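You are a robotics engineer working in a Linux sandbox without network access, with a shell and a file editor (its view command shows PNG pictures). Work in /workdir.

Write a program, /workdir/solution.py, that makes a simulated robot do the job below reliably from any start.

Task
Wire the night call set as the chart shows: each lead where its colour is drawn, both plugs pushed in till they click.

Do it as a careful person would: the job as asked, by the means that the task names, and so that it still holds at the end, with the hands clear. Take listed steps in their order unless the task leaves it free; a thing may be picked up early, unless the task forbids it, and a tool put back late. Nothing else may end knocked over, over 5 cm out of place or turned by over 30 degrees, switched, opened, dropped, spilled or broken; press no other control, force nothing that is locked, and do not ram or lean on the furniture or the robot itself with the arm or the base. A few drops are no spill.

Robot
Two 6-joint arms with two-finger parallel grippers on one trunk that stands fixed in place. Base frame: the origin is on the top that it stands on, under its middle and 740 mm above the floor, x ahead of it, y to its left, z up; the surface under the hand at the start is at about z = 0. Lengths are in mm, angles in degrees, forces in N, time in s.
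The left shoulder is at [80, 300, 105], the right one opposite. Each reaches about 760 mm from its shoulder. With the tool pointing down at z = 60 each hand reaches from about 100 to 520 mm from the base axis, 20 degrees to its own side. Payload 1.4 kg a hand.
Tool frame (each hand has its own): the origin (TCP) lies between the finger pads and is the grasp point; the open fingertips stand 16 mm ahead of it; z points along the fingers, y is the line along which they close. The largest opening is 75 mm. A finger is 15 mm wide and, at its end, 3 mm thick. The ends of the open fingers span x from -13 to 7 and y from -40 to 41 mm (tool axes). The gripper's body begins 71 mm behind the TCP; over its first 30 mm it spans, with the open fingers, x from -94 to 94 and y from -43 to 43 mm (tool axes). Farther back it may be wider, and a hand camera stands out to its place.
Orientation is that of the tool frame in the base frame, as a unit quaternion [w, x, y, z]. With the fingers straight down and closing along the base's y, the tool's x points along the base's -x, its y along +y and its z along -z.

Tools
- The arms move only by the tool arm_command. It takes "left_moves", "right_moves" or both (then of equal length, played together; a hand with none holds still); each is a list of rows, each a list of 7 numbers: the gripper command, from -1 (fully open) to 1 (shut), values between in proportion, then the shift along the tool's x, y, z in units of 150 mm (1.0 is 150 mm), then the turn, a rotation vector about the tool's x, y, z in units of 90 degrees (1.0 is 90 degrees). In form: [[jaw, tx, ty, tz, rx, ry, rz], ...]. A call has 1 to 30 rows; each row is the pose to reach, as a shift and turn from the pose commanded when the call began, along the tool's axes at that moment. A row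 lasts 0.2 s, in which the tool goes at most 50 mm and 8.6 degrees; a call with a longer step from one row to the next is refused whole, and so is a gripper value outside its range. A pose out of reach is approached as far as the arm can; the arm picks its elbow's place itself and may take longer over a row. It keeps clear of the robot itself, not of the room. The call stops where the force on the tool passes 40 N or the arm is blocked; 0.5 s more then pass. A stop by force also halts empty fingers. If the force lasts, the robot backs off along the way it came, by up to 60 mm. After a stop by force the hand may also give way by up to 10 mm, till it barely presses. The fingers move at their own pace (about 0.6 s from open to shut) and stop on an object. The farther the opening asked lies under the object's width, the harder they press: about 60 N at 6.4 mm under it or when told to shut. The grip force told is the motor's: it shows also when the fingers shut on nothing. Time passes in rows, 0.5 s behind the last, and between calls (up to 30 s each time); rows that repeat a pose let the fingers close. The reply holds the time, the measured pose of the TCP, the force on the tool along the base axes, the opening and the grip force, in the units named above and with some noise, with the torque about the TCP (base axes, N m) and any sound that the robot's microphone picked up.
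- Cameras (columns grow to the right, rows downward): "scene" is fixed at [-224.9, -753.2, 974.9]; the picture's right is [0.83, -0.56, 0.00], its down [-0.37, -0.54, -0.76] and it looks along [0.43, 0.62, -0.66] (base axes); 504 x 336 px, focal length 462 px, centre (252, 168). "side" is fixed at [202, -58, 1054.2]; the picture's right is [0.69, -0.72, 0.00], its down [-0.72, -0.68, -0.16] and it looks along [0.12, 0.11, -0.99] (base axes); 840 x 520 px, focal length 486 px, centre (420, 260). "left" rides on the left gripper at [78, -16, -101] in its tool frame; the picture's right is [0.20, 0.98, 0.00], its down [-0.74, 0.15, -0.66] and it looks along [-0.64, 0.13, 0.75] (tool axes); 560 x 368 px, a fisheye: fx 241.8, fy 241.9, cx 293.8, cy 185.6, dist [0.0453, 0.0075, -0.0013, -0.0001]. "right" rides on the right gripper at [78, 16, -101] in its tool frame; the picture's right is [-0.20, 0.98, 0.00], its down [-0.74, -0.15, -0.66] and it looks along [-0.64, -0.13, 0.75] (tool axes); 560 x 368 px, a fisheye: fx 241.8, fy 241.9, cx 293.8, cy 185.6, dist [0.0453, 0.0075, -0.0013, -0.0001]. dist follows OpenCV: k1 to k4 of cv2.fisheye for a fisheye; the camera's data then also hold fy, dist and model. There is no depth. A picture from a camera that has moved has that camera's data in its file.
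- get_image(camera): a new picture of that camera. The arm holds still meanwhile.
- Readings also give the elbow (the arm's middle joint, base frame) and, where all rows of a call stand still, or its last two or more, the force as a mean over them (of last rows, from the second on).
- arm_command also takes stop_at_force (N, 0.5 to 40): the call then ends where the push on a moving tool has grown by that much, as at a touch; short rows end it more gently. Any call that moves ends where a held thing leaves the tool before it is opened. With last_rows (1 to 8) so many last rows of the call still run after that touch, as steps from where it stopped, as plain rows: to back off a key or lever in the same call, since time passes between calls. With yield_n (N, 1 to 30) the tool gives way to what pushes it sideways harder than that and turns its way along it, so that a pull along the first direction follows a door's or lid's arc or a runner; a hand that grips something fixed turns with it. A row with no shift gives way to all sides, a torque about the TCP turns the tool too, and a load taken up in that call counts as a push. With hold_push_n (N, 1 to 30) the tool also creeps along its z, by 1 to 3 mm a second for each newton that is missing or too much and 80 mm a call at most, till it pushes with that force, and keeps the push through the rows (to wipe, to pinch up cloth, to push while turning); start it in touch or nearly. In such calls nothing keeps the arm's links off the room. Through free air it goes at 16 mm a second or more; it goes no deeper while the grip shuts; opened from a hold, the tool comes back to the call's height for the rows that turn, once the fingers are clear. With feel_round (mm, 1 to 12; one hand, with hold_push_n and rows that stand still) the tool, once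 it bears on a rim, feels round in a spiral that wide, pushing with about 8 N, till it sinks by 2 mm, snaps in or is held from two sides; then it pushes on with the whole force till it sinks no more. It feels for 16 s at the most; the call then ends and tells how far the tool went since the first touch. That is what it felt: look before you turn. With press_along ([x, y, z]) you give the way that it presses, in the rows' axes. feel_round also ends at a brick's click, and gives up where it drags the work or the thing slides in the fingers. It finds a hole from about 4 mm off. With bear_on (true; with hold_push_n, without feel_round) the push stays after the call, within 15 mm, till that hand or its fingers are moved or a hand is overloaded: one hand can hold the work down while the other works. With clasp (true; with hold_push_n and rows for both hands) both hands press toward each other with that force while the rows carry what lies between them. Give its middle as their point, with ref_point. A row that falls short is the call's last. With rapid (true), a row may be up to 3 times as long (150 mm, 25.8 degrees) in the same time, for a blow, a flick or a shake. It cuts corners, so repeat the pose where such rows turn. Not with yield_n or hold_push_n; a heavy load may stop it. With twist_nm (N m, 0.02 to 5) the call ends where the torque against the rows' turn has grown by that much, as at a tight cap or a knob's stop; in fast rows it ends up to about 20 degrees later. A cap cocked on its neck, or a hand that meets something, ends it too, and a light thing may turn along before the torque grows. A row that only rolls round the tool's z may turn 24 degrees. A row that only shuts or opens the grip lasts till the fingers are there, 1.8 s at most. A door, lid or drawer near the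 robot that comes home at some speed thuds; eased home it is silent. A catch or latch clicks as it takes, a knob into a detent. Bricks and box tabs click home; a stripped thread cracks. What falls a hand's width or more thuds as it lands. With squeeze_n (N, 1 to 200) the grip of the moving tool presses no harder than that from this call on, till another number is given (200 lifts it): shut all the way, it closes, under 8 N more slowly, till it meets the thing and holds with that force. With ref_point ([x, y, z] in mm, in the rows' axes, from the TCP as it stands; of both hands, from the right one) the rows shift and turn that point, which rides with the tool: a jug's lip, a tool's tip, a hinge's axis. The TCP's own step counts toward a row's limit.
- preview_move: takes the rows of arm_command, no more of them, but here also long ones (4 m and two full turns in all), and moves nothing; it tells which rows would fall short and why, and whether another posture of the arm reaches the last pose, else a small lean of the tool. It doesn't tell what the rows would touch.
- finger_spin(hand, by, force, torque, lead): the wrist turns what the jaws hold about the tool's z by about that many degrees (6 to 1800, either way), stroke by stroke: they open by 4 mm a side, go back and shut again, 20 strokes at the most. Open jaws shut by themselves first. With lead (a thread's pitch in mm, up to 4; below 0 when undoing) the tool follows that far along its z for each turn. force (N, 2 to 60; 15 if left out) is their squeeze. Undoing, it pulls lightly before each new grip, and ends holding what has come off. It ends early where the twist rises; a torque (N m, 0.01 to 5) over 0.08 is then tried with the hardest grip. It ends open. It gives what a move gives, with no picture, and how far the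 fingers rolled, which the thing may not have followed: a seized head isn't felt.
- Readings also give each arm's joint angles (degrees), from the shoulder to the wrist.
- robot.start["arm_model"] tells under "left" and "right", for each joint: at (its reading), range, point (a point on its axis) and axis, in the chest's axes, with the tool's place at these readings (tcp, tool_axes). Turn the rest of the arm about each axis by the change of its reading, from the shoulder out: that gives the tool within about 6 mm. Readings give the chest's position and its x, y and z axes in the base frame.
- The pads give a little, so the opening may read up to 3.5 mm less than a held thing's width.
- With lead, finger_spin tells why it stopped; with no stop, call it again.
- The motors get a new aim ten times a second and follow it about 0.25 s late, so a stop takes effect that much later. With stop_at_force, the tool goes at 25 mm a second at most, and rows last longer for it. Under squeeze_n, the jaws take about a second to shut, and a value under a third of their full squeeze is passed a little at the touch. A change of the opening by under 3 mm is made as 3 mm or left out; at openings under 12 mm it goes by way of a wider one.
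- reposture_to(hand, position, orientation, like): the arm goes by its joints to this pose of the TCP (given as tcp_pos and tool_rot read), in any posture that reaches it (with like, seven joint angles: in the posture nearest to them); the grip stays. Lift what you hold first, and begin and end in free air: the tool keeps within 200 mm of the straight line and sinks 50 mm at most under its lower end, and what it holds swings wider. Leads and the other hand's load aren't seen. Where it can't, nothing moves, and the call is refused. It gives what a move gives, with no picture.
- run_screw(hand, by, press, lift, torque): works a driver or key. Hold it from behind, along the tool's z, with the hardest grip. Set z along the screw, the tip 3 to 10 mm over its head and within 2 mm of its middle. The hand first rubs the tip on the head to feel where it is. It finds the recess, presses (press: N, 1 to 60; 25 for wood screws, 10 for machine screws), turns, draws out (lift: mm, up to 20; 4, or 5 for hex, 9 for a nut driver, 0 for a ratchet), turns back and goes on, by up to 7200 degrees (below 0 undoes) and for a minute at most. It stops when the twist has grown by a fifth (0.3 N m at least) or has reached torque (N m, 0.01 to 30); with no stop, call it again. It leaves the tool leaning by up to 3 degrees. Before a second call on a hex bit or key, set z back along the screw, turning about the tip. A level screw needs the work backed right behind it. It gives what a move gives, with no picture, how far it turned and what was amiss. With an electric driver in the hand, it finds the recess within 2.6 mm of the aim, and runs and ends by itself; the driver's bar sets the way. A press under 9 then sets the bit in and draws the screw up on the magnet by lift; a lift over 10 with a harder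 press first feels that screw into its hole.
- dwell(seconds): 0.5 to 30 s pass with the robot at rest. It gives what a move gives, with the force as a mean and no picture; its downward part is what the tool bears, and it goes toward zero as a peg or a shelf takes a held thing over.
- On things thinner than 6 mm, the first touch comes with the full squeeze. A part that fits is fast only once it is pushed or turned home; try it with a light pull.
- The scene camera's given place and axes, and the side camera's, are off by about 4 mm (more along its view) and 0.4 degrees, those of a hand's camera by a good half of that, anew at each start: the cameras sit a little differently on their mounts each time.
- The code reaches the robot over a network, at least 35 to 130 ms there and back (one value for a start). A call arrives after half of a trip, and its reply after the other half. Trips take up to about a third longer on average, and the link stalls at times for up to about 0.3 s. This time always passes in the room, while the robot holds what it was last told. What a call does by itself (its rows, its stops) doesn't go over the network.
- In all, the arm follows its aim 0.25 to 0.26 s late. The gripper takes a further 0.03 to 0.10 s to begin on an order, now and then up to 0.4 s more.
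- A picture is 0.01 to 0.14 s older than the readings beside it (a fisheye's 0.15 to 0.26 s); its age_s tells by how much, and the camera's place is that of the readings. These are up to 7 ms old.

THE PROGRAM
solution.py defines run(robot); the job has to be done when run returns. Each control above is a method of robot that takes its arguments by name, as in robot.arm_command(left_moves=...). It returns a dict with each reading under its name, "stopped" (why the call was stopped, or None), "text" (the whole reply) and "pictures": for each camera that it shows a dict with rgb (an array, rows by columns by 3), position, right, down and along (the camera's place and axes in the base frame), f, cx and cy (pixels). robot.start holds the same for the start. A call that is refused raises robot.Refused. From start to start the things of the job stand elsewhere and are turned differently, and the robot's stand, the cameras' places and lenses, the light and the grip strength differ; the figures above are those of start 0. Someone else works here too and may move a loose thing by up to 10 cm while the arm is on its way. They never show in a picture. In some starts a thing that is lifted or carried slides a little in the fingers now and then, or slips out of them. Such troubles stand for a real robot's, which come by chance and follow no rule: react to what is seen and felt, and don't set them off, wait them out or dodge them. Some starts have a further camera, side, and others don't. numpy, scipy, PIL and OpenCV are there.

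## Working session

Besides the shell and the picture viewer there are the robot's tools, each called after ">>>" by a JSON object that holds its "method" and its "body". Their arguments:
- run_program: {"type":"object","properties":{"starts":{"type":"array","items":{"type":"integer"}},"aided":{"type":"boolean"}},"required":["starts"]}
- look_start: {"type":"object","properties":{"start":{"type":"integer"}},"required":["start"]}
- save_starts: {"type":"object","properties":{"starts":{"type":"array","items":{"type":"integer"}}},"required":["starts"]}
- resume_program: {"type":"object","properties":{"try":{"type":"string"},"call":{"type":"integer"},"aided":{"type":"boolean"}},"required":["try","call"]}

Start 0 reads:
clock: 0.0
left_tcp_pos: [396.1, 295.3, 121.5]
left_tool_rot: [-0.005, 0.001, 1.0, -0.004]
left_ft_force: [0.0, 0.0, -0.2]
left_ft_torque: [-0.05, -0.02, 0.07]
left_grip_width: 75.0
left_grasp_force: 0.0
left_joint angles: [0.5, 24.8, 0.0, 75.2, 80.6, 89.6, 0.5]
left_elbow: [191.1, 299.1, 345.1]
right_tcp_pos: [396.7, -295.4, 124.2]
right_tool_rot: [-0.009, 0.0, 1.0, 0.004]
right_ft_force: [-0.9, -0.7, 0.0]
right_ft_torque: [-0.01, -0.03, -0.02]
right_grip_width: 75.0
right_grasp_force: 0.0
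right_joint angles: [0.5, 25.4, 0.0, 73.7, 81.8, 89.6, 0.6]
right_elbow: [193.1, -299.1, 342.9]
chest position: [0.0, -0.0, 105.0]
chest axes: [[1.0, 0.0, 0.0], [0.0, 1.0, 0.0], [0.0, 0.0, 1.0]]
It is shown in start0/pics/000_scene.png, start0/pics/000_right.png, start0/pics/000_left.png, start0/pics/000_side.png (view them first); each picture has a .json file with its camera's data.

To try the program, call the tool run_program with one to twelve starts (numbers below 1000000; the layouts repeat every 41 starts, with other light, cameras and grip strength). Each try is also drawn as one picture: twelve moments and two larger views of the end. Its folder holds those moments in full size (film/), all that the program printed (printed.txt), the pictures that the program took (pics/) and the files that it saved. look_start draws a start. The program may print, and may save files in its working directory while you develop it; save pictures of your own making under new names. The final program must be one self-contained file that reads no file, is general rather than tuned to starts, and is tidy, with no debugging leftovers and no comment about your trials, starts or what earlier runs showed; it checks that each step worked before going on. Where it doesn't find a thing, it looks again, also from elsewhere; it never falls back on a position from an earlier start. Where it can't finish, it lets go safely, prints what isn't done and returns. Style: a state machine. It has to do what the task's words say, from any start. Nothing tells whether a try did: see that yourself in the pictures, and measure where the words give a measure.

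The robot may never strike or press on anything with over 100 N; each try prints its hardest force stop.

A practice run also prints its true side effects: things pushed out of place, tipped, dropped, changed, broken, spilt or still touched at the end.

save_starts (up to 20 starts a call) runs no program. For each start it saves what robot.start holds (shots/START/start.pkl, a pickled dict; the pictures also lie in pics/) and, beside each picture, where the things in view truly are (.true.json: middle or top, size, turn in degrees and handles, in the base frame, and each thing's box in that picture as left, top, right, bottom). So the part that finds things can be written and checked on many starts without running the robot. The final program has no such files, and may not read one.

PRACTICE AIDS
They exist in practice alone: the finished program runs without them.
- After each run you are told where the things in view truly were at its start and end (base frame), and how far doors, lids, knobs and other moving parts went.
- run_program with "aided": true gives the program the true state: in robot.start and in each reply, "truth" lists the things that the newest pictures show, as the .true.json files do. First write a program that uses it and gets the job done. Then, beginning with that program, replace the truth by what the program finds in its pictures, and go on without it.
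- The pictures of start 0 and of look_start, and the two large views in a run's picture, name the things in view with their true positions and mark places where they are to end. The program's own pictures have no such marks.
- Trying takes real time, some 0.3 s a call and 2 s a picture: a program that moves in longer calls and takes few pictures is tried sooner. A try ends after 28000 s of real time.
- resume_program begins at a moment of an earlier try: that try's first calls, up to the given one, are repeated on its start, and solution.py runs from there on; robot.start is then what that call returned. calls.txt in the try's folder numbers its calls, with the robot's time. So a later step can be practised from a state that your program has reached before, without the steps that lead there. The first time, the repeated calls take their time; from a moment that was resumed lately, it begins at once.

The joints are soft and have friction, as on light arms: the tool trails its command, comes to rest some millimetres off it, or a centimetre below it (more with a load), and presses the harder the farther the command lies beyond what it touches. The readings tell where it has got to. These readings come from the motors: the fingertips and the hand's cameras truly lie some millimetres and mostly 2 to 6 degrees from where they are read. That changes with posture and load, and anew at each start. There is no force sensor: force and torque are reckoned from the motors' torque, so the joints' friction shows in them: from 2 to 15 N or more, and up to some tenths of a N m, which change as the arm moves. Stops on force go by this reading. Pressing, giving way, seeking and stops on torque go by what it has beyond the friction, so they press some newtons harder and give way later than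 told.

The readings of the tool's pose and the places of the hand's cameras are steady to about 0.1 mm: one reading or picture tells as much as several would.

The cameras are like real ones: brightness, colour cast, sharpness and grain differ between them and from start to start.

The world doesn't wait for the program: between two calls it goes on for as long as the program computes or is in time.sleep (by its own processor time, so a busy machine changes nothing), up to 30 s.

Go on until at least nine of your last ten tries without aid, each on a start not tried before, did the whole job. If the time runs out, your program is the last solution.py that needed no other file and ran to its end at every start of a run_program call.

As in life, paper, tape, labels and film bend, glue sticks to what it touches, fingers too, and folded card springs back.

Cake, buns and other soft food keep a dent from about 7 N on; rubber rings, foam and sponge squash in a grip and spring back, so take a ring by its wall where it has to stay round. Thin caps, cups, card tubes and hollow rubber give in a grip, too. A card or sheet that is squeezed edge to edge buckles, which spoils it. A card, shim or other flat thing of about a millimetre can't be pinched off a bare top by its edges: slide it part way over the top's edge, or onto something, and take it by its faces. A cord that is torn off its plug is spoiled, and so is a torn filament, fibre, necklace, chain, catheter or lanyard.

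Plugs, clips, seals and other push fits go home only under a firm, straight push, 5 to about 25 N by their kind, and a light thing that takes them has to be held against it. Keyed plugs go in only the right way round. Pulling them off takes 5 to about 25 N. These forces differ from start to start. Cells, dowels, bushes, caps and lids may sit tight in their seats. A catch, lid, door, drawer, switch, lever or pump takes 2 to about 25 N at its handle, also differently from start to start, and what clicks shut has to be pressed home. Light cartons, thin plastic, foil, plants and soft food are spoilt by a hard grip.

```bash
cd /workdir; ls -laR . | head -50; cat start0/pics/*.json; nproc; free -g; python3 -c "import cv2, scipy, numpy; print(cv2.__version__, scipy.__version__, numpy.__version__)"; pip list 2>/dev/null
```

```text
.:
total 16
drwxr-xr-x  4 agent agent 4096 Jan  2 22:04 .
drwxr-xr-x 22 root  root  4096 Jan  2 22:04 ..
drwxr-xr-x  2 agent agent 4096 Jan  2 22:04 pics
drwxr-xr-x  3 agent agent 4096 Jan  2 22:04 start0

./pics:
total 8
drwxr-xr-x 2 agent agent 4096 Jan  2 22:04 .
drwxr-xr-x 4 agent agent 4096 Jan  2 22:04 ..

./start0:
total 12
drwxr-xr-x 3 agent agent 4096 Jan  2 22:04 .
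drwxr-xr-x 4 agent agent 4096 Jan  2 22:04 ..
drwxr-xr-x 2 agent agent 4096 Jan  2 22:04 pics

./start0/pics:
total 1528
drwxr-xr-x 2 agent agent   4096 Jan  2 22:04 .
drwxr-xr-x 3 agent agent   4096 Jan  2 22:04 ..
-rw-r--r-- 1 agent agent    272 Jan  1  1970 000_left.json
-rw-r--r-- 1 agent agent 335645 Jan  1  1970 000_left.png
-rw-r--r-- 1 agent agent    272 Jan  1  1970 000_right.json
-rw-r--r-- 1 agent agent 272146 Jan  1  1970 000_right.png
-rw-r--r-- 1 agent agent    196 Jan  1  1970 000_scene.json
-rw-r--r-- 1 agent agent 299313 Jan  1  1970 000_scene.png
-rw-r--r-- 1 agent agent    194 Jan  1  1970 000_side.json
-rw-r--r-- 1 agent agent 624563 Jan  1  1970 000_side.png
{"position": [318.0, 279.9, 221.9], "right": [-0.2031, 0.9792, -0.0046], "down": [0.7459, 0.1578, 0.6471], "along": [0.6343, 0.128, -0.7624], "f": 241.8, "cx": 293.8, "cy": 185.6, "fy": 241.9, "dist": [0.0453, 0.0075, -0.0013, -0.0001], "model": "fisheye", "age_s": 0.162}{"position": [319.1, -278.8, 227.0], "right": [0.203, 0.9792, 0.004], "down": [0.7501, -0.1581, 0.6422], "along": [0.6294, -0.1273, -0.7666], "f": 241.8, "cx": 293.8, "cy": 185.6, "fy": 241.9, "dist": [0.0453, 0.0075, -0.0013, -0.0001], "model": "fisheye", "age_s": 0.221}{"position": [-224.9, -753.2, 974.9], "right": [0.8266, -0.5628, 0.0], "down": [-0.3687, -0.5414, -0.7556], "along": [0.4253, 0.6246, -0.655], "f": 461.6, "cx": 252.0, "cy": 168.0, "age_s": 0.033}{"position": [202.0, -58.0, 1054.2], "right": [0.6891, -0.7247, 0.0], "down": [-0.7152, -0.6801, -0.161], "along": [0.1166, 0.1109, -0.987], "f": 485.9, "cx": 420.0, "cy": 260.0, "age_s": 0.036}2
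               total        used        free      shared  buff/cache   available
Mem:               3           0           3           0           0           3
Swap:              0           0           0
4.12.0 1.16.1 2.3.5
```

View /workdir/start0/pics/000_scene.png

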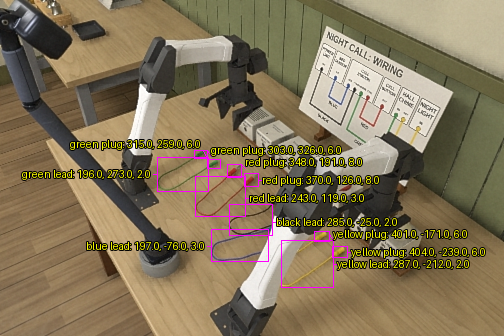

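View /workdir/start0/pics/000_side.png

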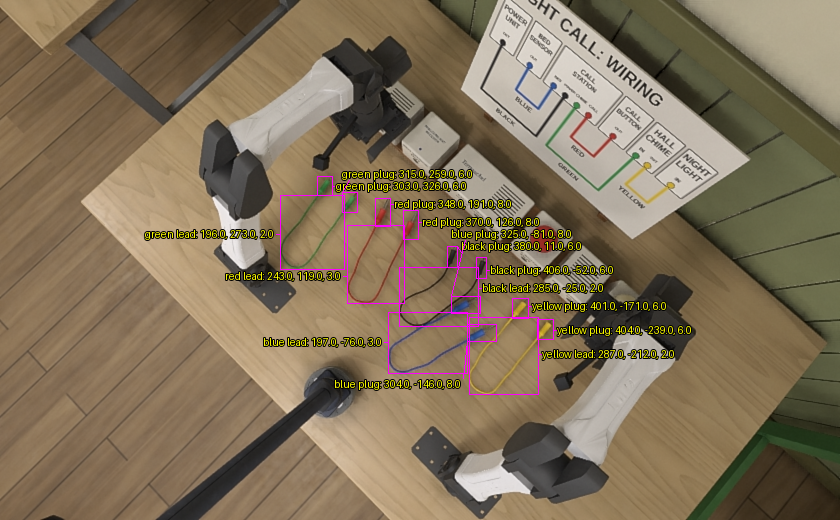

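View /workdir/start0/pics/000_left.png

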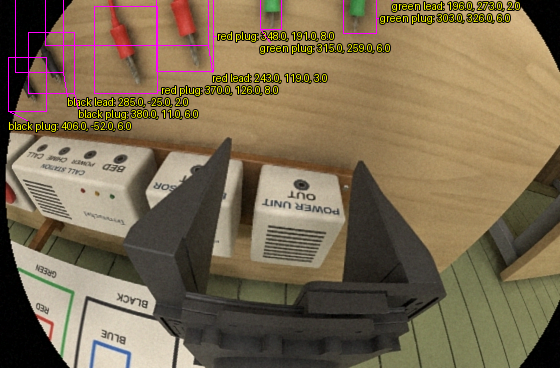

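View /workdir/start0/pics/000_right.png

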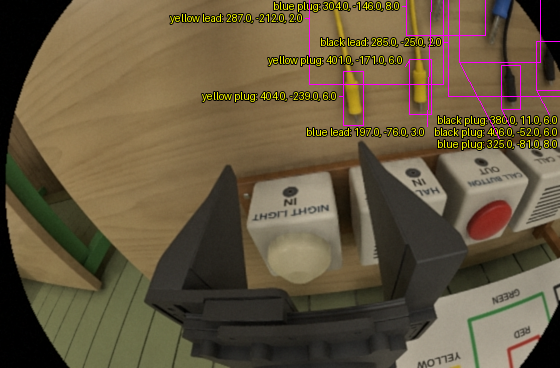

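>>> {"method": "save_starts", "body": {"starts": [0,1,2,3,4,5,6,7,8,9,10,11,12,13,14,15,16,17,18,19]}}

```text
shots/0: start.pkl, pics/000_scene.true.json, pics/000_right.true.json, pics/000_left.true.json, pics/000_side.true.json
shots/1: start.pkl, pics/000_scene.true.json, pics/000_right.true.json, pics/000_left.true.json, pics/000_side.true.json
shots/2: start.pkl, pics/000_scene.true.json, pics/000_right.true.json, pics/000_left.true.json, pics/000_side.true.json
shots/3: start.pkl, pics/000_scene.true.json, pics/000_right.true.json, pics/000_left.true.json, pics/000_side.true.json
shots/4: start.pkl, pics/000_scene.true.json, pics/000_right.true.json, pics/000_left.true.json, pics/000_side.true.json
shots/5: start.pkl, pics/000_scene.true.json, pics/000_right.true.json, pics/000_left.true.json, pics/000_side.true.json
shots/6: start.pkl, pics/000_scene.true.json, pics/000_right.true.json, pics/000_left.true.json, pics/000_side.true.json
shots/7: start.pkl, pics/000_scene.true.json, pics/000_right.true.json, pics/000_left.true.json, pics/000_side.true.json
shots/8: start.pkl, pics/000_scene.true.json, pics/000_right.true.json, pics/000_left.true.json, pics/000_side.true.json
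shots/9: start.pkl, pics/000_scene.true.json, pics/000_right.true.json, pics/000_left.true.json, pics/000_side.true.json
shots/10: start.pkl, pics/000_scene.true.json, pics/000_right.true.json, pics/000_left.true.json, pics/000_side.true.json
shots/11: start.pkl, pics/000_scene.true.json, pics/000_right.true.json, pics/000_left.true.json, pics/000_side.true.json
shots/12: start.pkl, pics/000_scene.true.json, pics/000_right.true.json, pics/000_left.true.json, pics/000_side.true.json
shots/13: start.pkl, pics/000_scene.true.json, pics/000_right.true.json, pics/000_left.true.json, pics/000_side.true.json
shots/14: start.pkl, pics/000_scene.true.json, pics/000_right.true.json, pics/000_left.true.json, pics/000_side.true.json
shots/15: start.pkl, pics/000_scene.true.json, pics/000_right.true.json, pics/000_left.true.json, pics/000_side.true.json
shots/16: start.pkl, pics/000_scene.true.json, pics/000_right.true.json, pics/000_left.true.json, pics/000_side.true.json
shots/17: start.pkl, pics/000_scene.true.json, pics/000_right.true.json, pics/000_left.true.json, pics/000_side.true.json
shots/18: start.pkl, pics/000_scene.true.json, pics/000_right.true.json, pics/000_left.true.json, pics/000_side.true.json
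shots/19: start.pkl, pics/000_scene.true.json, pics/000_right.true.json, pics/000_left.true.json, pics/000_side.true.json
```

```bash
cd /workdir; ls -R shots | head -40; cat shots/0/pics/*side*.true.json
```

```text
shots:
0
1
10
11
12
13
14
15
16
17
18
19
2
3
4
5
6
7
8
9

shots/0:
pics
start.pkl

shots/0/pics:
000_left.json
000_left.png
000_left.true.json
000_right.json
000_right.png
000_right.true.json
000_scene.json
000_scene.png
000_scene.true.json
000_side.json
000_side.png
000_side.true.json

{"time_s": 0.0, "things": [{"name": "black lead", "centre": [285.0, -25.0, 2.0], "corners": [[386.0, -60.0, 6.0], [360.0, 3.0, 6.0], [218.0, 12.0, 2.0], [219.0, -35.0, 2.0]], "top_z": 6.0, "box": [399, 267, 478, 326]}, {"name": "black plug", "centre": [380.0, 11.0, 6.0], "size": [12.0, 12.0, 48.0], "yaw": -68.0, "tilt": 90, "foot_top_z": [0.0, 12.0], "box": [447, 246, 457, 267]}, {"name": "black plug", "centre": [406.0, -52.0, 6.0], "size": [12.0, 12.0, 48.0], "yaw": -68.0, "tilt": 90, "foot_top_z": [0.0, 13.0], "box": [476, 257, 486, 278]}, {"name": "blue lead", "centre": [197.0, -76.0, 3.0], "corners": [[273.0, -136.0, 7.0], [294.0, -71.0, 7.0], [143.0, -31.0, 2.0], [125.0, -76.0, 2.0]], "top_z": 7.0, "box": [388, 312, 467, 373]}, {"name": "blue plug", "centre": [325.0, -81.0, 8.0], "size": [15.0, 15.0, 69.0], "yaw": -108.0, "tilt": 90, "foot_top_z": [0.0, 15.0], "box": [451, 296, 480, 313]}, {"name": "blue plug", "centre": [304.0, -146.0, 8.0], "size": [15.0, 15.0, 69.0], "yaw": -108.0, "tilt": 90, "foot_top_z": [0.0, 15.0], "box": [467, 324, 496, 341]}, {"name": "red lead", "centre": [243.0, 119.0, 3.0], "corners": [[188.0, 71.0, 2.0], [339.0, 116.0, 7.0], [318.0, 180.0, 7.0], [170.0, 118.0, 2.0]], "top_z": 7.0, "box": [347, 225, 404, 303]}, {"name": "red plug", "centre":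 [348.0, 191.0, 8.0], "size": [15.0, 15.0, 69.0], "yaw": -71.0, "tilt": 90, "foot_top_z": [0.0, 15.0], "box": [375, 198, 390, 226]}, {"name": "red plug", "centre": [370.0, 126.0, 8.0], "size": [15.0, 15.0, 69.0], "yaw": -71.0, "tilt": 90, "foot_top_z": [0.0, 15.0], "box": [403, 210, 418, 239]}, {"name": "green lead", "centre": [196.0, 273.0, 2.0], "corners": [[135.0, 236.0, 2.0], [291.0, 255.0, 6.0], [279.0, 322.0, 6.0], [128.0, 287.0, 2.0]], "top_z": 6.0, "box": [280, 195, 344, 269]}, {"name": "green plug", "centre": [303.0, 326.0, 6.0], "size": [12.0, 12.0, 53.0], "yaw": -80.0, "tilt": 90, "foot_top_z": [0.0, 12.0], "box": [317, 176, 332, 195]}, {"name": "green plug", "centre": [315.0, 259.0, 6.0], "size": [12.0, 12.0, 53.0], "yaw": -80.0, "tilt": 90, "foot_top_z": [0.0, 12.0], "box": [342, 192, 357, 212]}, {"name": "yellow lead", "centre": [287.0, -212.0, 2.0], "corners": [[223.0, -243.0, 2.0], [380.0, -241.0, 6.0], [376.0, -173.0, 6.0], [217.0, -193.0, 2.0]], "top_z": 6.0, "box": [469, 317, 538, 394]}, {"name": "yellow plug", "centre": [401.0, -171.0, 6.0], "size": [12.0, 12.0, 53.0], "yaw": -87.0, "tilt": 90, "foot_top_z": [0.0, 12.0], "box": [512, 298, 528, 318]}, {"name": "yellow plug", "centre": [404.0, -239.0, 6.0], "size": [12.0, 12.0, 53.0], "yaw": -87.0, "tilt": 90, "foot_top_z": [0.0, 12.0], "box": [537, 319, 553, 339]}]}
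```

>>> {"method": "save_starts", "body": {"starts": [20,21,22,23,24,25,26,27,28,29]}}

```text
shots/20: start.pkl, pics/000_scene.true.json, pics/000_right.true.json, pics/000_left.true.json, pics/000_side.true.json
shots/21: start.pkl, pics/000_scene.true.json, pics/000_right.true.json, pics/000_left.true.json, pics/000_side.true.json
shots/22: start.pkl, pics/000_scene.true.json, pics/000_right.true.json, pics/000_left.true.json, pics/000_side.true.json
shots/23: start.pkl, pics/000_scene.true.json, pics/000_right.true.json, pics/000_left.true.json, pics/000_side.true.json
shots/24: start.pkl, pics/000_scene.true.json, pics/000_right.true.json, pics/000_left.true.json, pics/000_side.true.json
shots/25: start.pkl, pics/000_scene.true.json, pics/000_right.true.json, pics/000_left.true.json, pics/000_side.true.json
shots/26: start.pkl, pics/000_scene.true.json, pics/000_right.true.json, pics/000_left.true.json, pics/000_side.true.json
shots/27: start.pkl, pics/000_scene.true.json, pics/000_right.true.json, pics/000_left.true.json, pics/000_side.true.json
shots/28: start.pkl, pics/000_scene.true.json, pics/000_right.true.json, pics/000_left.true.json, pics/000_side.true.json
shots/29: start.pkl, pics/000_scene.true.json, pics/000_right.true.json, pics/000_left.true.json, pics/000_side.true.json
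```

```bash
cd /workdir; python3 -c "
import pickle
s=pickle.load(open('shots/0/start.pkl','rb'))
for k,v in s.items():
    if k=='pictures':
        for c,p in v.items():
            print(c,{a:(b if a!='rgb' else (b.shape,b.dtype)) for a,b in p.items()})
    else: print(k,repr(v))
"
python3 -c "
import pickle,cv2,numpy as np
ims=[]
for i in range(20):
    s=pickle.load(open(f'/workdir/shots/{i}/start.pkl','rb'))
    print(i,list(s['pictures']),s['left_tcp_pos'],s['right_tcp_pos'],s['pictures']['scene']['position'],s['pictures'].get('side',{}).get('position'))
    ims.append(s['pictures']['scene']['rgb'][:,:,::-1])
cv2.imwrite('/tmp/a.png',np.vstack([np.hstack(ims[i*3:i*3+3]) for i in range(3)]))
"
```

```text
stopped None
text 'clock: 0.0\nleft_tcp_pos: [396.1, 295.3, 121.5]\nleft_tool_rot: [-0.005, 0.001, 1.0, -0.004]\nleft_ft_force: [0.0, 0.0, -0.2]\nleft_ft_torque: [-0.05, -0.02, 0.07]\nleft_grip_width: 75.0\nleft_grasp_force: 0.0\nleft_joint angles: [0.5, 24.8, 0.0, 75.2, 80.6, 89.6, 0.5]\nleft_elbow: [191.1, 299.1, 345.1]\nright_tcp_pos: [396.7, -295.4, 124.2]\nright_tool_rot: [-0.009, 0.0, 1.0, 0.004]\nright_ft_force: [-0.9, -0.7, 0.0]\nright_ft_torque: [-0.01, -0.03, -0.02]\nright_grip_width: 75.0\nright_grasp_force: 0.0\nright_joint angles: [0.5, 25.4, 0.0, 73.7, 81.8, 89.6, 0.6]\nright_elbow: [193.1, -299.1, 342.9]\nchest position: [0.0, -0.0, 105.0]\nchest axes: [[1.0, 0.0, 0.0], [0.0, 1.0, 0.0], [0.0, 0.0, 1.0]]'
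clock 0.0
left_tcp_pos [396.1, 295.3, 121.5]
left_tool_rot [-0.005, 0.001, 1.0, -0.004]
left_ft_force [0.0, 0.0, -0.2]
left_ft_torque [-0.05, -0.02, 0.07]
left_grip_width 75.0
left_grasp_force 0.0
left_joint angles [0.5, 24.8, 0.0, 75.2, 80.6, 89.6, 0.5]
left_elbow [191.1, 299.1, 345.1]
right_tcp_pos [396.7, -295.4, 124.2]
right_tool_rot [-0.009, 0.0, 1.0, 0.004]
right_ft_force [-0.9, -0.7, 0.0]
right_ft_torque [-0.01, -0.03, -0.02]
right_grip_width 75.0
right_grasp_force 0.0
right_joint angles [0.5, 25.4, 0.0, 73.7, 81.8, 89.6, 0.6]
right_elbow [193.1, -299.1, 342.9]
chest position [0.0, -0.0, 105.0]
chest axes [[1.0, 0.0, 0.0], [0.0, 1.0, 0.0], [0.0, 0.0, 1.0]]
scene {'position': array([-224.9, -753.2,  974.9]), 'right': array([ 0.8266, -0.5628,  0.    ]), 'down': array([-0.3687, -0.5414, -0.7556]), 'along': array([ 0.4253,  0.6246, -0.655 ]), 'f': 461.6, 'cx': 252.0, 'cy': 168.0, 'age_s': 0.033, 'rgb': ((336, 504, 3), dtype('uint8'))}
right {'position': array([ 319.1, -278.8,  227. ]), 'right': array([0.203 , 0.9792, 0.004 ]), 'down': array([ 0.7501, -0.1581,  0.6422]), 'along': array([ 0.6294, -0.1273, -0.7666]), 'f': 241.8, 'cx': 293.8, 'cy': 185.6, 'fy': 241.9, 'dist': array([ 0.0453,  0.0075, -0.0013, -0.0001]), 'model': 'fisheye', 'age_s': 0.221, 'rgb': ((368, 560, 3), dtype('uint8'))}
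left {'position': array([318. , 279.9, 221.9]), 'right': array([-0.2031,  0.9792, -0.0046]), 'down': array([0.7459, 0.1578, 0.6471]), 'along': array([ 0.6343,  0.128 , -0.7624]), 'f': 241.8, 'cx': 293.8, 'cy': 185.6, 'fy': 241.9, 'dist': array([ 0.0453,  0.0075, -0.0013, -0.0001]), 'model': 'fisheye', 'age_s': 0.162, 'rgb': ((368, 560, 3), dtype('uint8'))}
side {'position': array([ 202. ,  -58. , 1054.2]), 'right': array([ 0.6891, -0.7247,  0.    ]), 'down': array([-0.7152, -0.6801, -0.161 ]), 'along': array([ 0.1166,  0.1109, -0.987 ]), 'f': 485.9, 'cx': 420.0, 'cy': 260.0, 'age_s': 0.036, 'rgb': ((520, 840, 3), dtype('uint8'))}
arm_model {'left': {'at': [0.55, 24.82, 0.0, 75.19, 80.57, 89.57, 0.49], 'range': [[-148.0, 173.0], [-88.0, 118.0], [0.0, 0.0], [2.0, 175.0], [-88.0, 88.0], [2.0, 178.0], [-118.0, 118.0]], 'point': [[60.0, 300.0, -40.9], [80.0, 299.8, 0.0], [80.0, 299.8, 0.0], [190.8, 298.7, 239.6], [442.5, 296.3, 256.2], [481.3, 296.0, 181.8], [441.4, 296.1, 146.9]], 'axis': [[0.0, 0.0, -1.0], [0.0096, 1.0, 0.0], [0.0, 0.0, 0.0], [0.0096, 1.0, 0.0], [0.0096, 1.0, 0.0], [0.9999, -0.0096, -0.0102], [0.0102, 0.0074, 0.9999]], 'slides': [False, False, False, False, False, False, False], 'tcp': [396.1, 295.1, 16.3], 'tool_axes': [[-0.9999, 0.0009, 0.0102], [0.0009, 1.0, -0.0075], [-0.0102, -0.0074, -0.9999]]}, 'right': {'at': [0.52, 25.44, 0.0, 73.71, 81.82, 89.57, 0.57], 'range': [[-148.0, 173.0], [-88.0, 118.0], [0.0, 0.0], [2.0, 175.0], [-88.0, 88.0], [2.0, 178.0], [-118.0, 118.0]], 'point': [[60.0, -300.0, -40.9], [80.0, -299.8, 0.0], [80.0, -299.8, 0.0], [193.4, -298.8, 238.4], [444.8, -296.5, 258.7], [483.1, -296.1, 184.0], [443.0, -296.2, 149.4]], 'axis': [[0.0, 0.0, 1.0], [-0.0092, 1.0, 0.0], [0.0, 0.0, 0.0], [-0.0092, 1.0, 0.0], [-0.0092, 1.0, 0.0], [-0.9998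, -0.0092, 0.017], [-0.0171, 0.0074, -0.9998]], 'slides': [False, False, False, False, False, False, False], 'tcp': [396.7, -295.2, 19.2], 'tool_axes': [[-0.9999, 0.0008, 0.0171], [0.0009, 1.0, 0.0074], [-0.0171, 0.0074, -0.9998]]}}
0 ['scene', 'right', 'left', 'side'] [396.1, 295.3, 121.5] [396.7, -295.4, 124.2] [-224.9 -753.2  974.9] [ 202.   -58.  1054.2]
1 ['scene', 'right', 'left', 'side'] [397.2, 295.1, 120.9] [396.3, -295.7, 123.8] [-527.8  859.5  545.7] [ 142.2  -29.2 1046. ]
2 ['scene', 'right', 'left', 'side'] [392.7, 295.4, 121.7] [397.3, -295.4, 124.0] [ 26.6 858.8 355.9] [ 179.3  -26.5 1047.1]
3 ['scene', 'right', 'left', 'side'] [395.9, 295.7, 127.1] [394.2, -296.1, 128.2] [  26.7 -804.1  416.1] [  43.3   55.2 1007. ]
4 ['scene', 'right', 'left', 'side'] [396.9, 295.4, 120.9] [396.2, -295.4, 124.1] [-332.5 -608.2  388.2] [ 158.1   19.9 1047.5]
5 ['scene', 'right', 'left', 'side'] [397.7, 295.4, 117.6] [398.2, -295.2, 124.0] [ -564.2 -1012.6  1096.1] [  80.1  -18.7 1049.7]
6 ['scene', 'right', 'left', 'side'] [395.4, 295.4, 124.4] [396.0, -295.7, 124.1] [-122.8 1456.7 1037.1] [  75.6 -163.  1045.2]
7 ['scene', 'right', 'left', 'side'] [396.9, 295.2, 125.1] [391.8, -295.9, 126.3] [ -677.5 -1116.9   840.9] [ 203.1    7.5 1083.6]
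8 ['scene', 'right', 'left', 'side'] [397.9, 295.4, 120.5] [395.8, -295.8, 124.1] [  10.  1166.6  822.7] [ 115.9  -89.9 1077. ]
9 ['scene', 'right', 'left', 'side'] [396.3, 295.2, 117.8] [398.0, -295.5, 123.1] [-516.6 1368.5  759.2] [ 120.7 -202.3 1017.2]
10 ['scene', 'right', 'left', 'side'] [396.5, 294.9, 120.6] [396.9, -294.7, 123.8] [ -69.1 -360.7  906.6] [-110.2  132.  1365.2]
11 ['scene', 'right', 'left', 'side'] [396.0, 295.7, 121.2] [396.7, -295.3, 124.0] [-370.6  681.8  988.3] [ 173.5   -4.6 1065.8]
12 ['scene', 'right', 'left', 'side'] [397.5, 295.5, 106.8] [396.9, -295.1, 123.9] [  33.1 -363.5  903.9] [ 108.4  239.6 1021. ]
13 ['scene', 'right', 'left', 'side'] [398.4, 295.6, 116.1] [396.9, -295.2, 123.9] [  10.4 -372.2  884.7] [  61.8  223.5 1394.8]
14 ['scene', 'right', 'left', 'side'] [396.2, 294.8, 120.5] [396.0, -295.2, 124.0] [-488.7  895.   656.9] [ 183.7 -128.7 1065. ]
15 ['scene', 'right', 'left', 'side'] [396.7, 295.0, 121.2] [396.4, -295.2, 124.0] [ 150.9 -132.7 1035.2] [ 549.7  384.7 1367.9]
16 ['scene', 'right', 'left', 'side'] [397.0, 295.6, 121.3] [396.8, -295.7, 124.0] [-1165.6 -1838.8  1514. ] [  64.1  -20.1 1039.6]
17 ['scene', 'right', 'left', 'side'] [397.3, 295.2, 120.6] [396.3, -295.1, 124.0] [-440.4  818.2  695.6] [ 235.    76.5 1062.8]
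18 ['scene', 'right', 'left', 'side'] [396.3, 295.2, 129.6] [398.6, -295.5, 127.3] [-244.7  624.1  535.8] [  90.5  -37.3 1057.6]
19 ['scene', 'right', 'left', 'side'] [396.7, 295.1, 123.1] [396.1, -295.5, 124.5] [-653.3 1004.4 1112.6] [ 175.  -125.8 1045.1]
```

View /tmp/a.png

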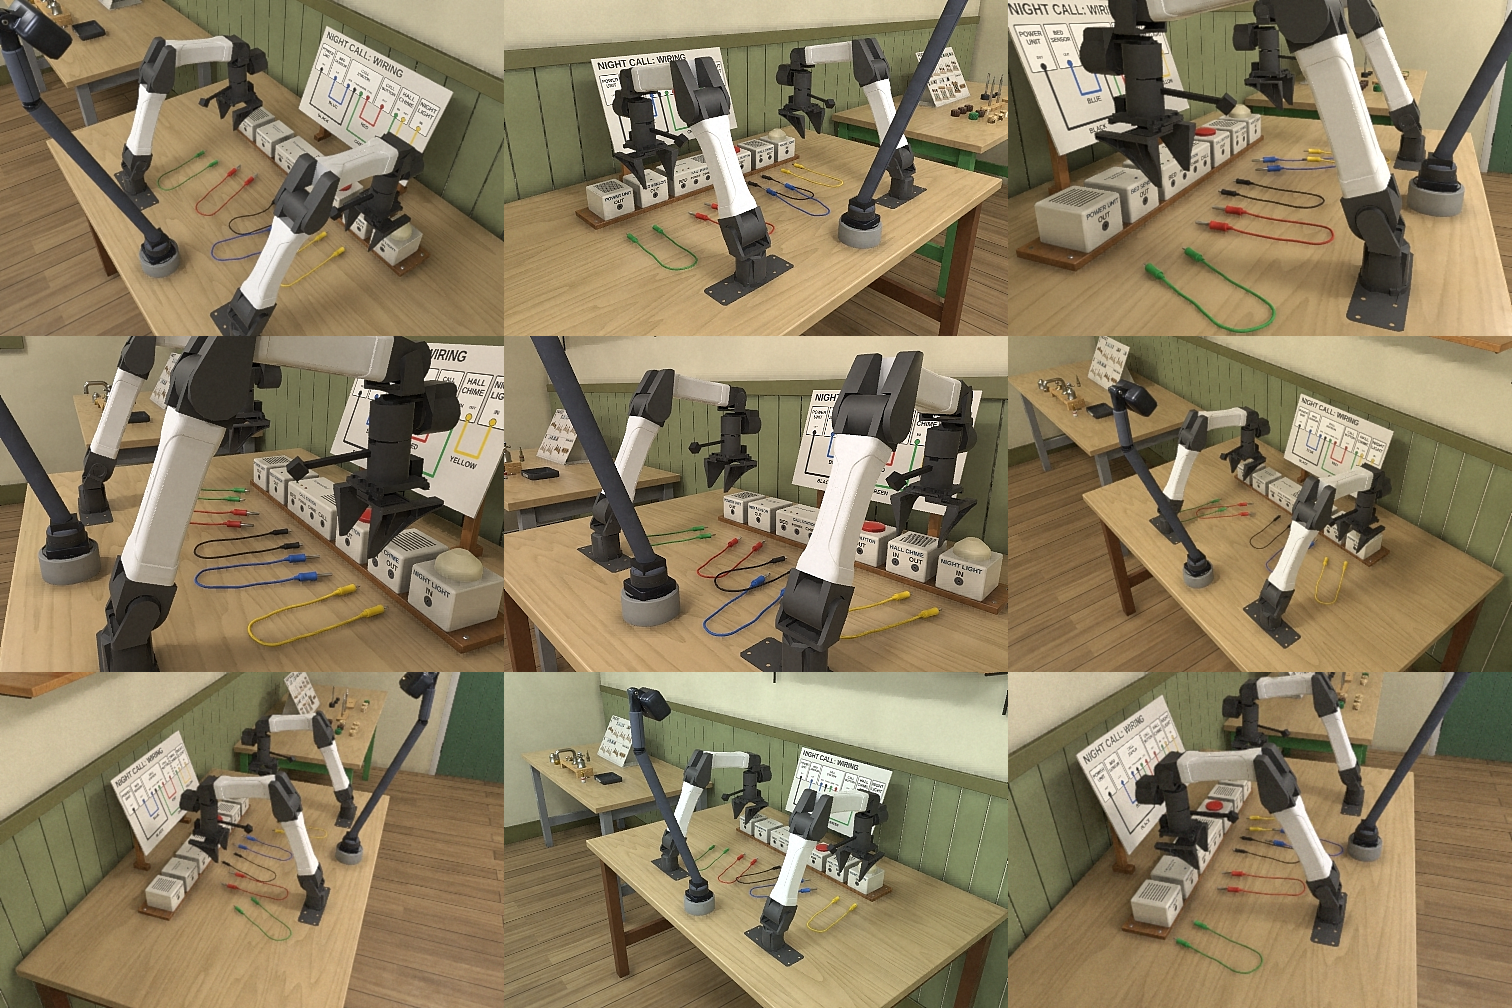

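```bash
cd /workdir; python3 -c "
import pickle,cv2,numpy as np
ims=[]
for i in range(30):
    s=pickle.load(open(f'/workdir/shots/{i}/start.pkl','rb'))
    ims.append(s['pictures']['side']['rgb'][:,:,::-1])
    print(i,{k:(v['rgb'].shape,v['f'],v['cx'],v['cy']) for k,v in s['pictures'].items()})
for k in range(3):
    cv2.imwrite(f'/tmp/a{k}.png',np.vstack([np.hstack(ims[k*6+i*2:k*6+i*2+2]) for i in range(3)]))
"
```

```text
0 {'scene': ((336, 504, 3), 461.6, 252.0, 168.0), 'right': ((368, 560, 3), 241.8, 293.8, 185.6), 'left': ((368, 560, 3), 241.8, 293.8, 185.6), 'side': ((520, 840, 3), 485.9, 420.0, 260.0)}
1 {'scene': ((336, 504, 3), 461.6, 252.0, 168.0), 'right': ((368, 560, 3), 241.8, 293.8, 185.6), 'left': ((368, 560, 3), 241.8, 293.8, 185.6), 'side': ((520, 840, 3), 480.9, 420.0, 260.0)}
2 {'scene': ((336, 504, 3), 447.3, 252.0, 168.0), 'right': ((368, 560, 3), 241.8, 293.8, 185.6), 'left': ((368, 560, 3), 241.8, 293.8, 185.6), 'side': ((520, 840, 3), 486.0, 420.0, 260.0)}
3 {'scene': ((336, 504, 3), 461.5, 252.0, 168.0), 'right': ((368, 560, 3), 241.8, 293.8, 185.6), 'left': ((368, 560, 3), 241.8, 293.8, 185.6), 'side': ((520, 840, 3), 460.9, 420.0, 260.0)}
4 {'scene': ((336, 504, 3), 421.2, 252.0, 168.0), 'right': ((368, 560, 3), 241.8, 293.8, 185.6), 'left': ((368, 560, 3), 241.8, 293.8, 185.6), 'side': ((520, 840, 3), 456.1, 420.0, 260.0)}
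5 {'scene': ((336, 504, 3), 461.6, 252.0, 168.0), 'right': ((368, 560, 3), 241.8, 293.8, 185.6), 'left': ((368, 560, 3), 241.8, 293.8, 185.6), 'side': ((520, 840, 3), 486.9, 420.0, 260.0)}
6 {'scene': ((336, 504, 3), 461.6, 252.0, 168.0), 'right': ((368, 560, 3), 241.8, 293.8, 185.6), 'left': ((368, 560, 3), 241.8, 293.8, 185.6), 'side': ((520, 840, 3), 564.0, 420.0, 260.0)}
7 {'scene': ((336, 504, 3), 461.6, 252.0, 168.0), 'right': ((368, 560, 3), 241.8, 293.8, 185.6), 'left': ((368, 560, 3), 241.8, 293.8, 185.6), 'side': ((520, 840, 3), 487.8, 420.0, 260.0)}
8 {'scene': ((336, 504, 3), 461.6, 252.0, 168.0), 'right': ((368, 560, 3), 241.8, 293.8, 185.6), 'left': ((368, 560, 3), 241.8, 293.8, 185.6), 'side': ((520, 840, 3), 579.7, 420.0, 260.0)}
9 {'scene': ((336, 504, 3), 461.6, 252.0, 168.0), 'right': ((368, 560, 3), 241.8, 293.8, 185.6), 'left': ((368, 560, 3), 241.8, 293.8, 185.6), 'side': ((520, 840, 3), 588.3, 420.0, 260.0)}
10 {'scene': ((336, 504, 3), 391.9, 252.0, 168.0), 'right': ((368, 560, 3), 241.8, 293.8, 185.6), 'left': ((368, 560, 3), 241.8, 293.8, 185.6), 'side': ((520, 840, 3), 675.7, 420.0, 260.0)}
11 {'scene': ((336, 504, 3), 461.6, 252.0, 168.0), 'right': ((368, 560, 3), 241.8, 293.8, 185.6), 'left': ((368, 560, 3), 241.8, 293.8, 185.6), 'side': ((520, 840, 3), 481.0, 420.0, 260.0)}
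12 {'scene': ((336, 504, 3), 402.8, 252.0, 168.0), 'right': ((368, 560, 3), 241.8, 293.8, 185.6), 'left': ((368, 560, 3), 241.8, 293.8, 185.6), 'side': ((520, 840, 3), 429.2, 420.0, 260.0)}
13 {'scene': ((336, 504, 3), 392.4, 252.0, 168.0), 'right': ((368, 560, 3), 241.8, 293.8, 185.6), 'left': ((368, 560, 3), 241.8, 293.8, 185.6), 'side': ((520, 840, 3), 632.8, 420.0, 260.0)}
14 {'scene': ((336, 504, 3), 461.6, 252.0, 168.0), 'right': ((368, 560, 3), 241.8, 293.8, 185.6), 'left': ((368, 560, 3), 241.8, 293.8, 185.6), 'side': ((520, 840, 3), 565.3, 420.0, 260.0)}
15 {'scene': ((336, 504, 3), 344.1, 252.0, 168.0), 'right': ((368, 560, 3), 241.8, 293.8, 185.6), 'left': ((368, 560, 3), 241.8, 293.8, 185.6), 'side': ((520, 840, 3), 714.3, 420.0, 260.0)}
16 {'scene': ((336, 504, 3), 461.6, 252.0, 168.0), 'right': ((368, 560, 3), 241.8, 293.8, 185.6), 'left': ((368, 560, 3), 241.8, 293.8, 185.6), 'side': ((520, 840, 3), 485.7, 420.0, 260.0)}
17 {'scene': ((336, 504, 3), 461.6, 252.0, 168.0), 'right': ((368, 560, 3), 241.8, 293.8, 185.6), 'left': ((368, 560, 3), 241.8, 293.8, 185.6), 'side': ((520, 840, 3), 420.4, 420.0, 260.0)}
18 {'scene': ((336, 504, 3), 461.6, 252.0, 168.0), 'right': ((368, 560, 3), 241.8, 293.8, 185.6), 'left': ((368, 560, 3), 241.8, 293.8, 185.6), 'side': ((520, 840, 3), 492.8, 420.0, 260.0)}
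19 {'scene': ((336, 504, 3), 461.6, 252.0, 168.0), 'right': ((368, 560, 3), 241.8, 293.8, 185.6), 'left': ((368, 560, 3), 241.8, 293.8, 185.6), 'side': ((520, 840, 3), 552.5, 420.0, 260.0)}
20 {'scene': ((336, 504, 3), 352.0, 252.0, 168.0), 'right': ((368, 560, 3), 241.8, 293.8, 185.6), 'left': ((368, 560, 3), 241.8, 293.8, 185.6), 'side': ((520, 840, 3), 714.3, 420.0, 260.0)}
21 {'scene': ((336, 504, 3), 461.6, 252.0, 168.0), 'right': ((368, 560, 3), 241.8, 293.8, 185.6), 'left': ((368, 560, 3), 241.8, 293.8, 185.6), 'side': ((520, 840, 3), 590.7, 420.0, 260.0)}
22 {'scene': ((336, 504, 3), 461.6, 252.0, 168.0), 'right': ((368, 560, 3), 241.8, 293.8, 185.6), 'left': ((368, 560, 3), 241.8, 293.8, 185.6), 'side': ((520, 840, 3), 499.8, 420.0, 260.0)}
23 {'scene': ((336, 504, 3), 461.6, 252.0, 168.0), 'right': ((368, 560, 3), 241.8, 293.8, 185.6), 'left': ((368, 560, 3), 241.8, 293.8, 185.6), 'side': ((520, 840, 3), 492.1, 420.0, 260.0)}
24 {'scene': ((336, 504, 3), 461.6, 252.0, 168.0), 'right': ((368, 560, 3), 241.8, 293.8, 185.6), 'left': ((368, 560, 3), 241.8, 293.8, 185.6), 'side': ((520, 840, 3), 528.0, 420.0, 260.0)}
25 {'scene': ((336, 504, 3), 461.6, 252.0, 168.0), 'right': ((368, 560, 3), 241.8, 293.8, 185.6), 'left': ((368, 560, 3), 241.8, 293.8, 185.6), 'side': ((520, 840, 3), 487.2, 420.0, 260.0)}
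26 {'scene': ((336, 504, 3), 446.8, 252.0, 168.0), 'right': ((368, 560, 3), 241.8, 293.8, 185.6), 'left': ((368, 560, 3), 241.8, 293.8, 185.6), 'side': ((520, 840, 3), 472.3, 420.0, 260.0)}
27 {'scene': ((336, 504, 3), 454.2, 252.0, 168.0), 'right': ((368, 560, 3), 241.8, 293.8, 185.6), 'left': ((368, 560, 3), 241.8, 293.8, 185.6), 'side': ((520, 840, 3), 551.3, 420.0, 260.0)}
28 {'scene': ((336, 504, 3), 461.6, 252.0, 168.0), 'right': ((368, 560, 3), 241.8, 293.8, 185.6), 'left': ((368, 560, 3), 241.8, 293.8, 185.6), 'side': ((520, 840, 3), 649.3, 420.0, 260.0)}
29 {'scene': ((336, 504, 3), 461.6, 252.0, 168.0), 'right': ((368, 560, 3), 241.8, 293.8, 185.6), 'left': ((368, 560, 3), 241.8, 293.8, 185.6), 'side': ((520, 840, 3), 574.3, 420.0, 260.0)}
```

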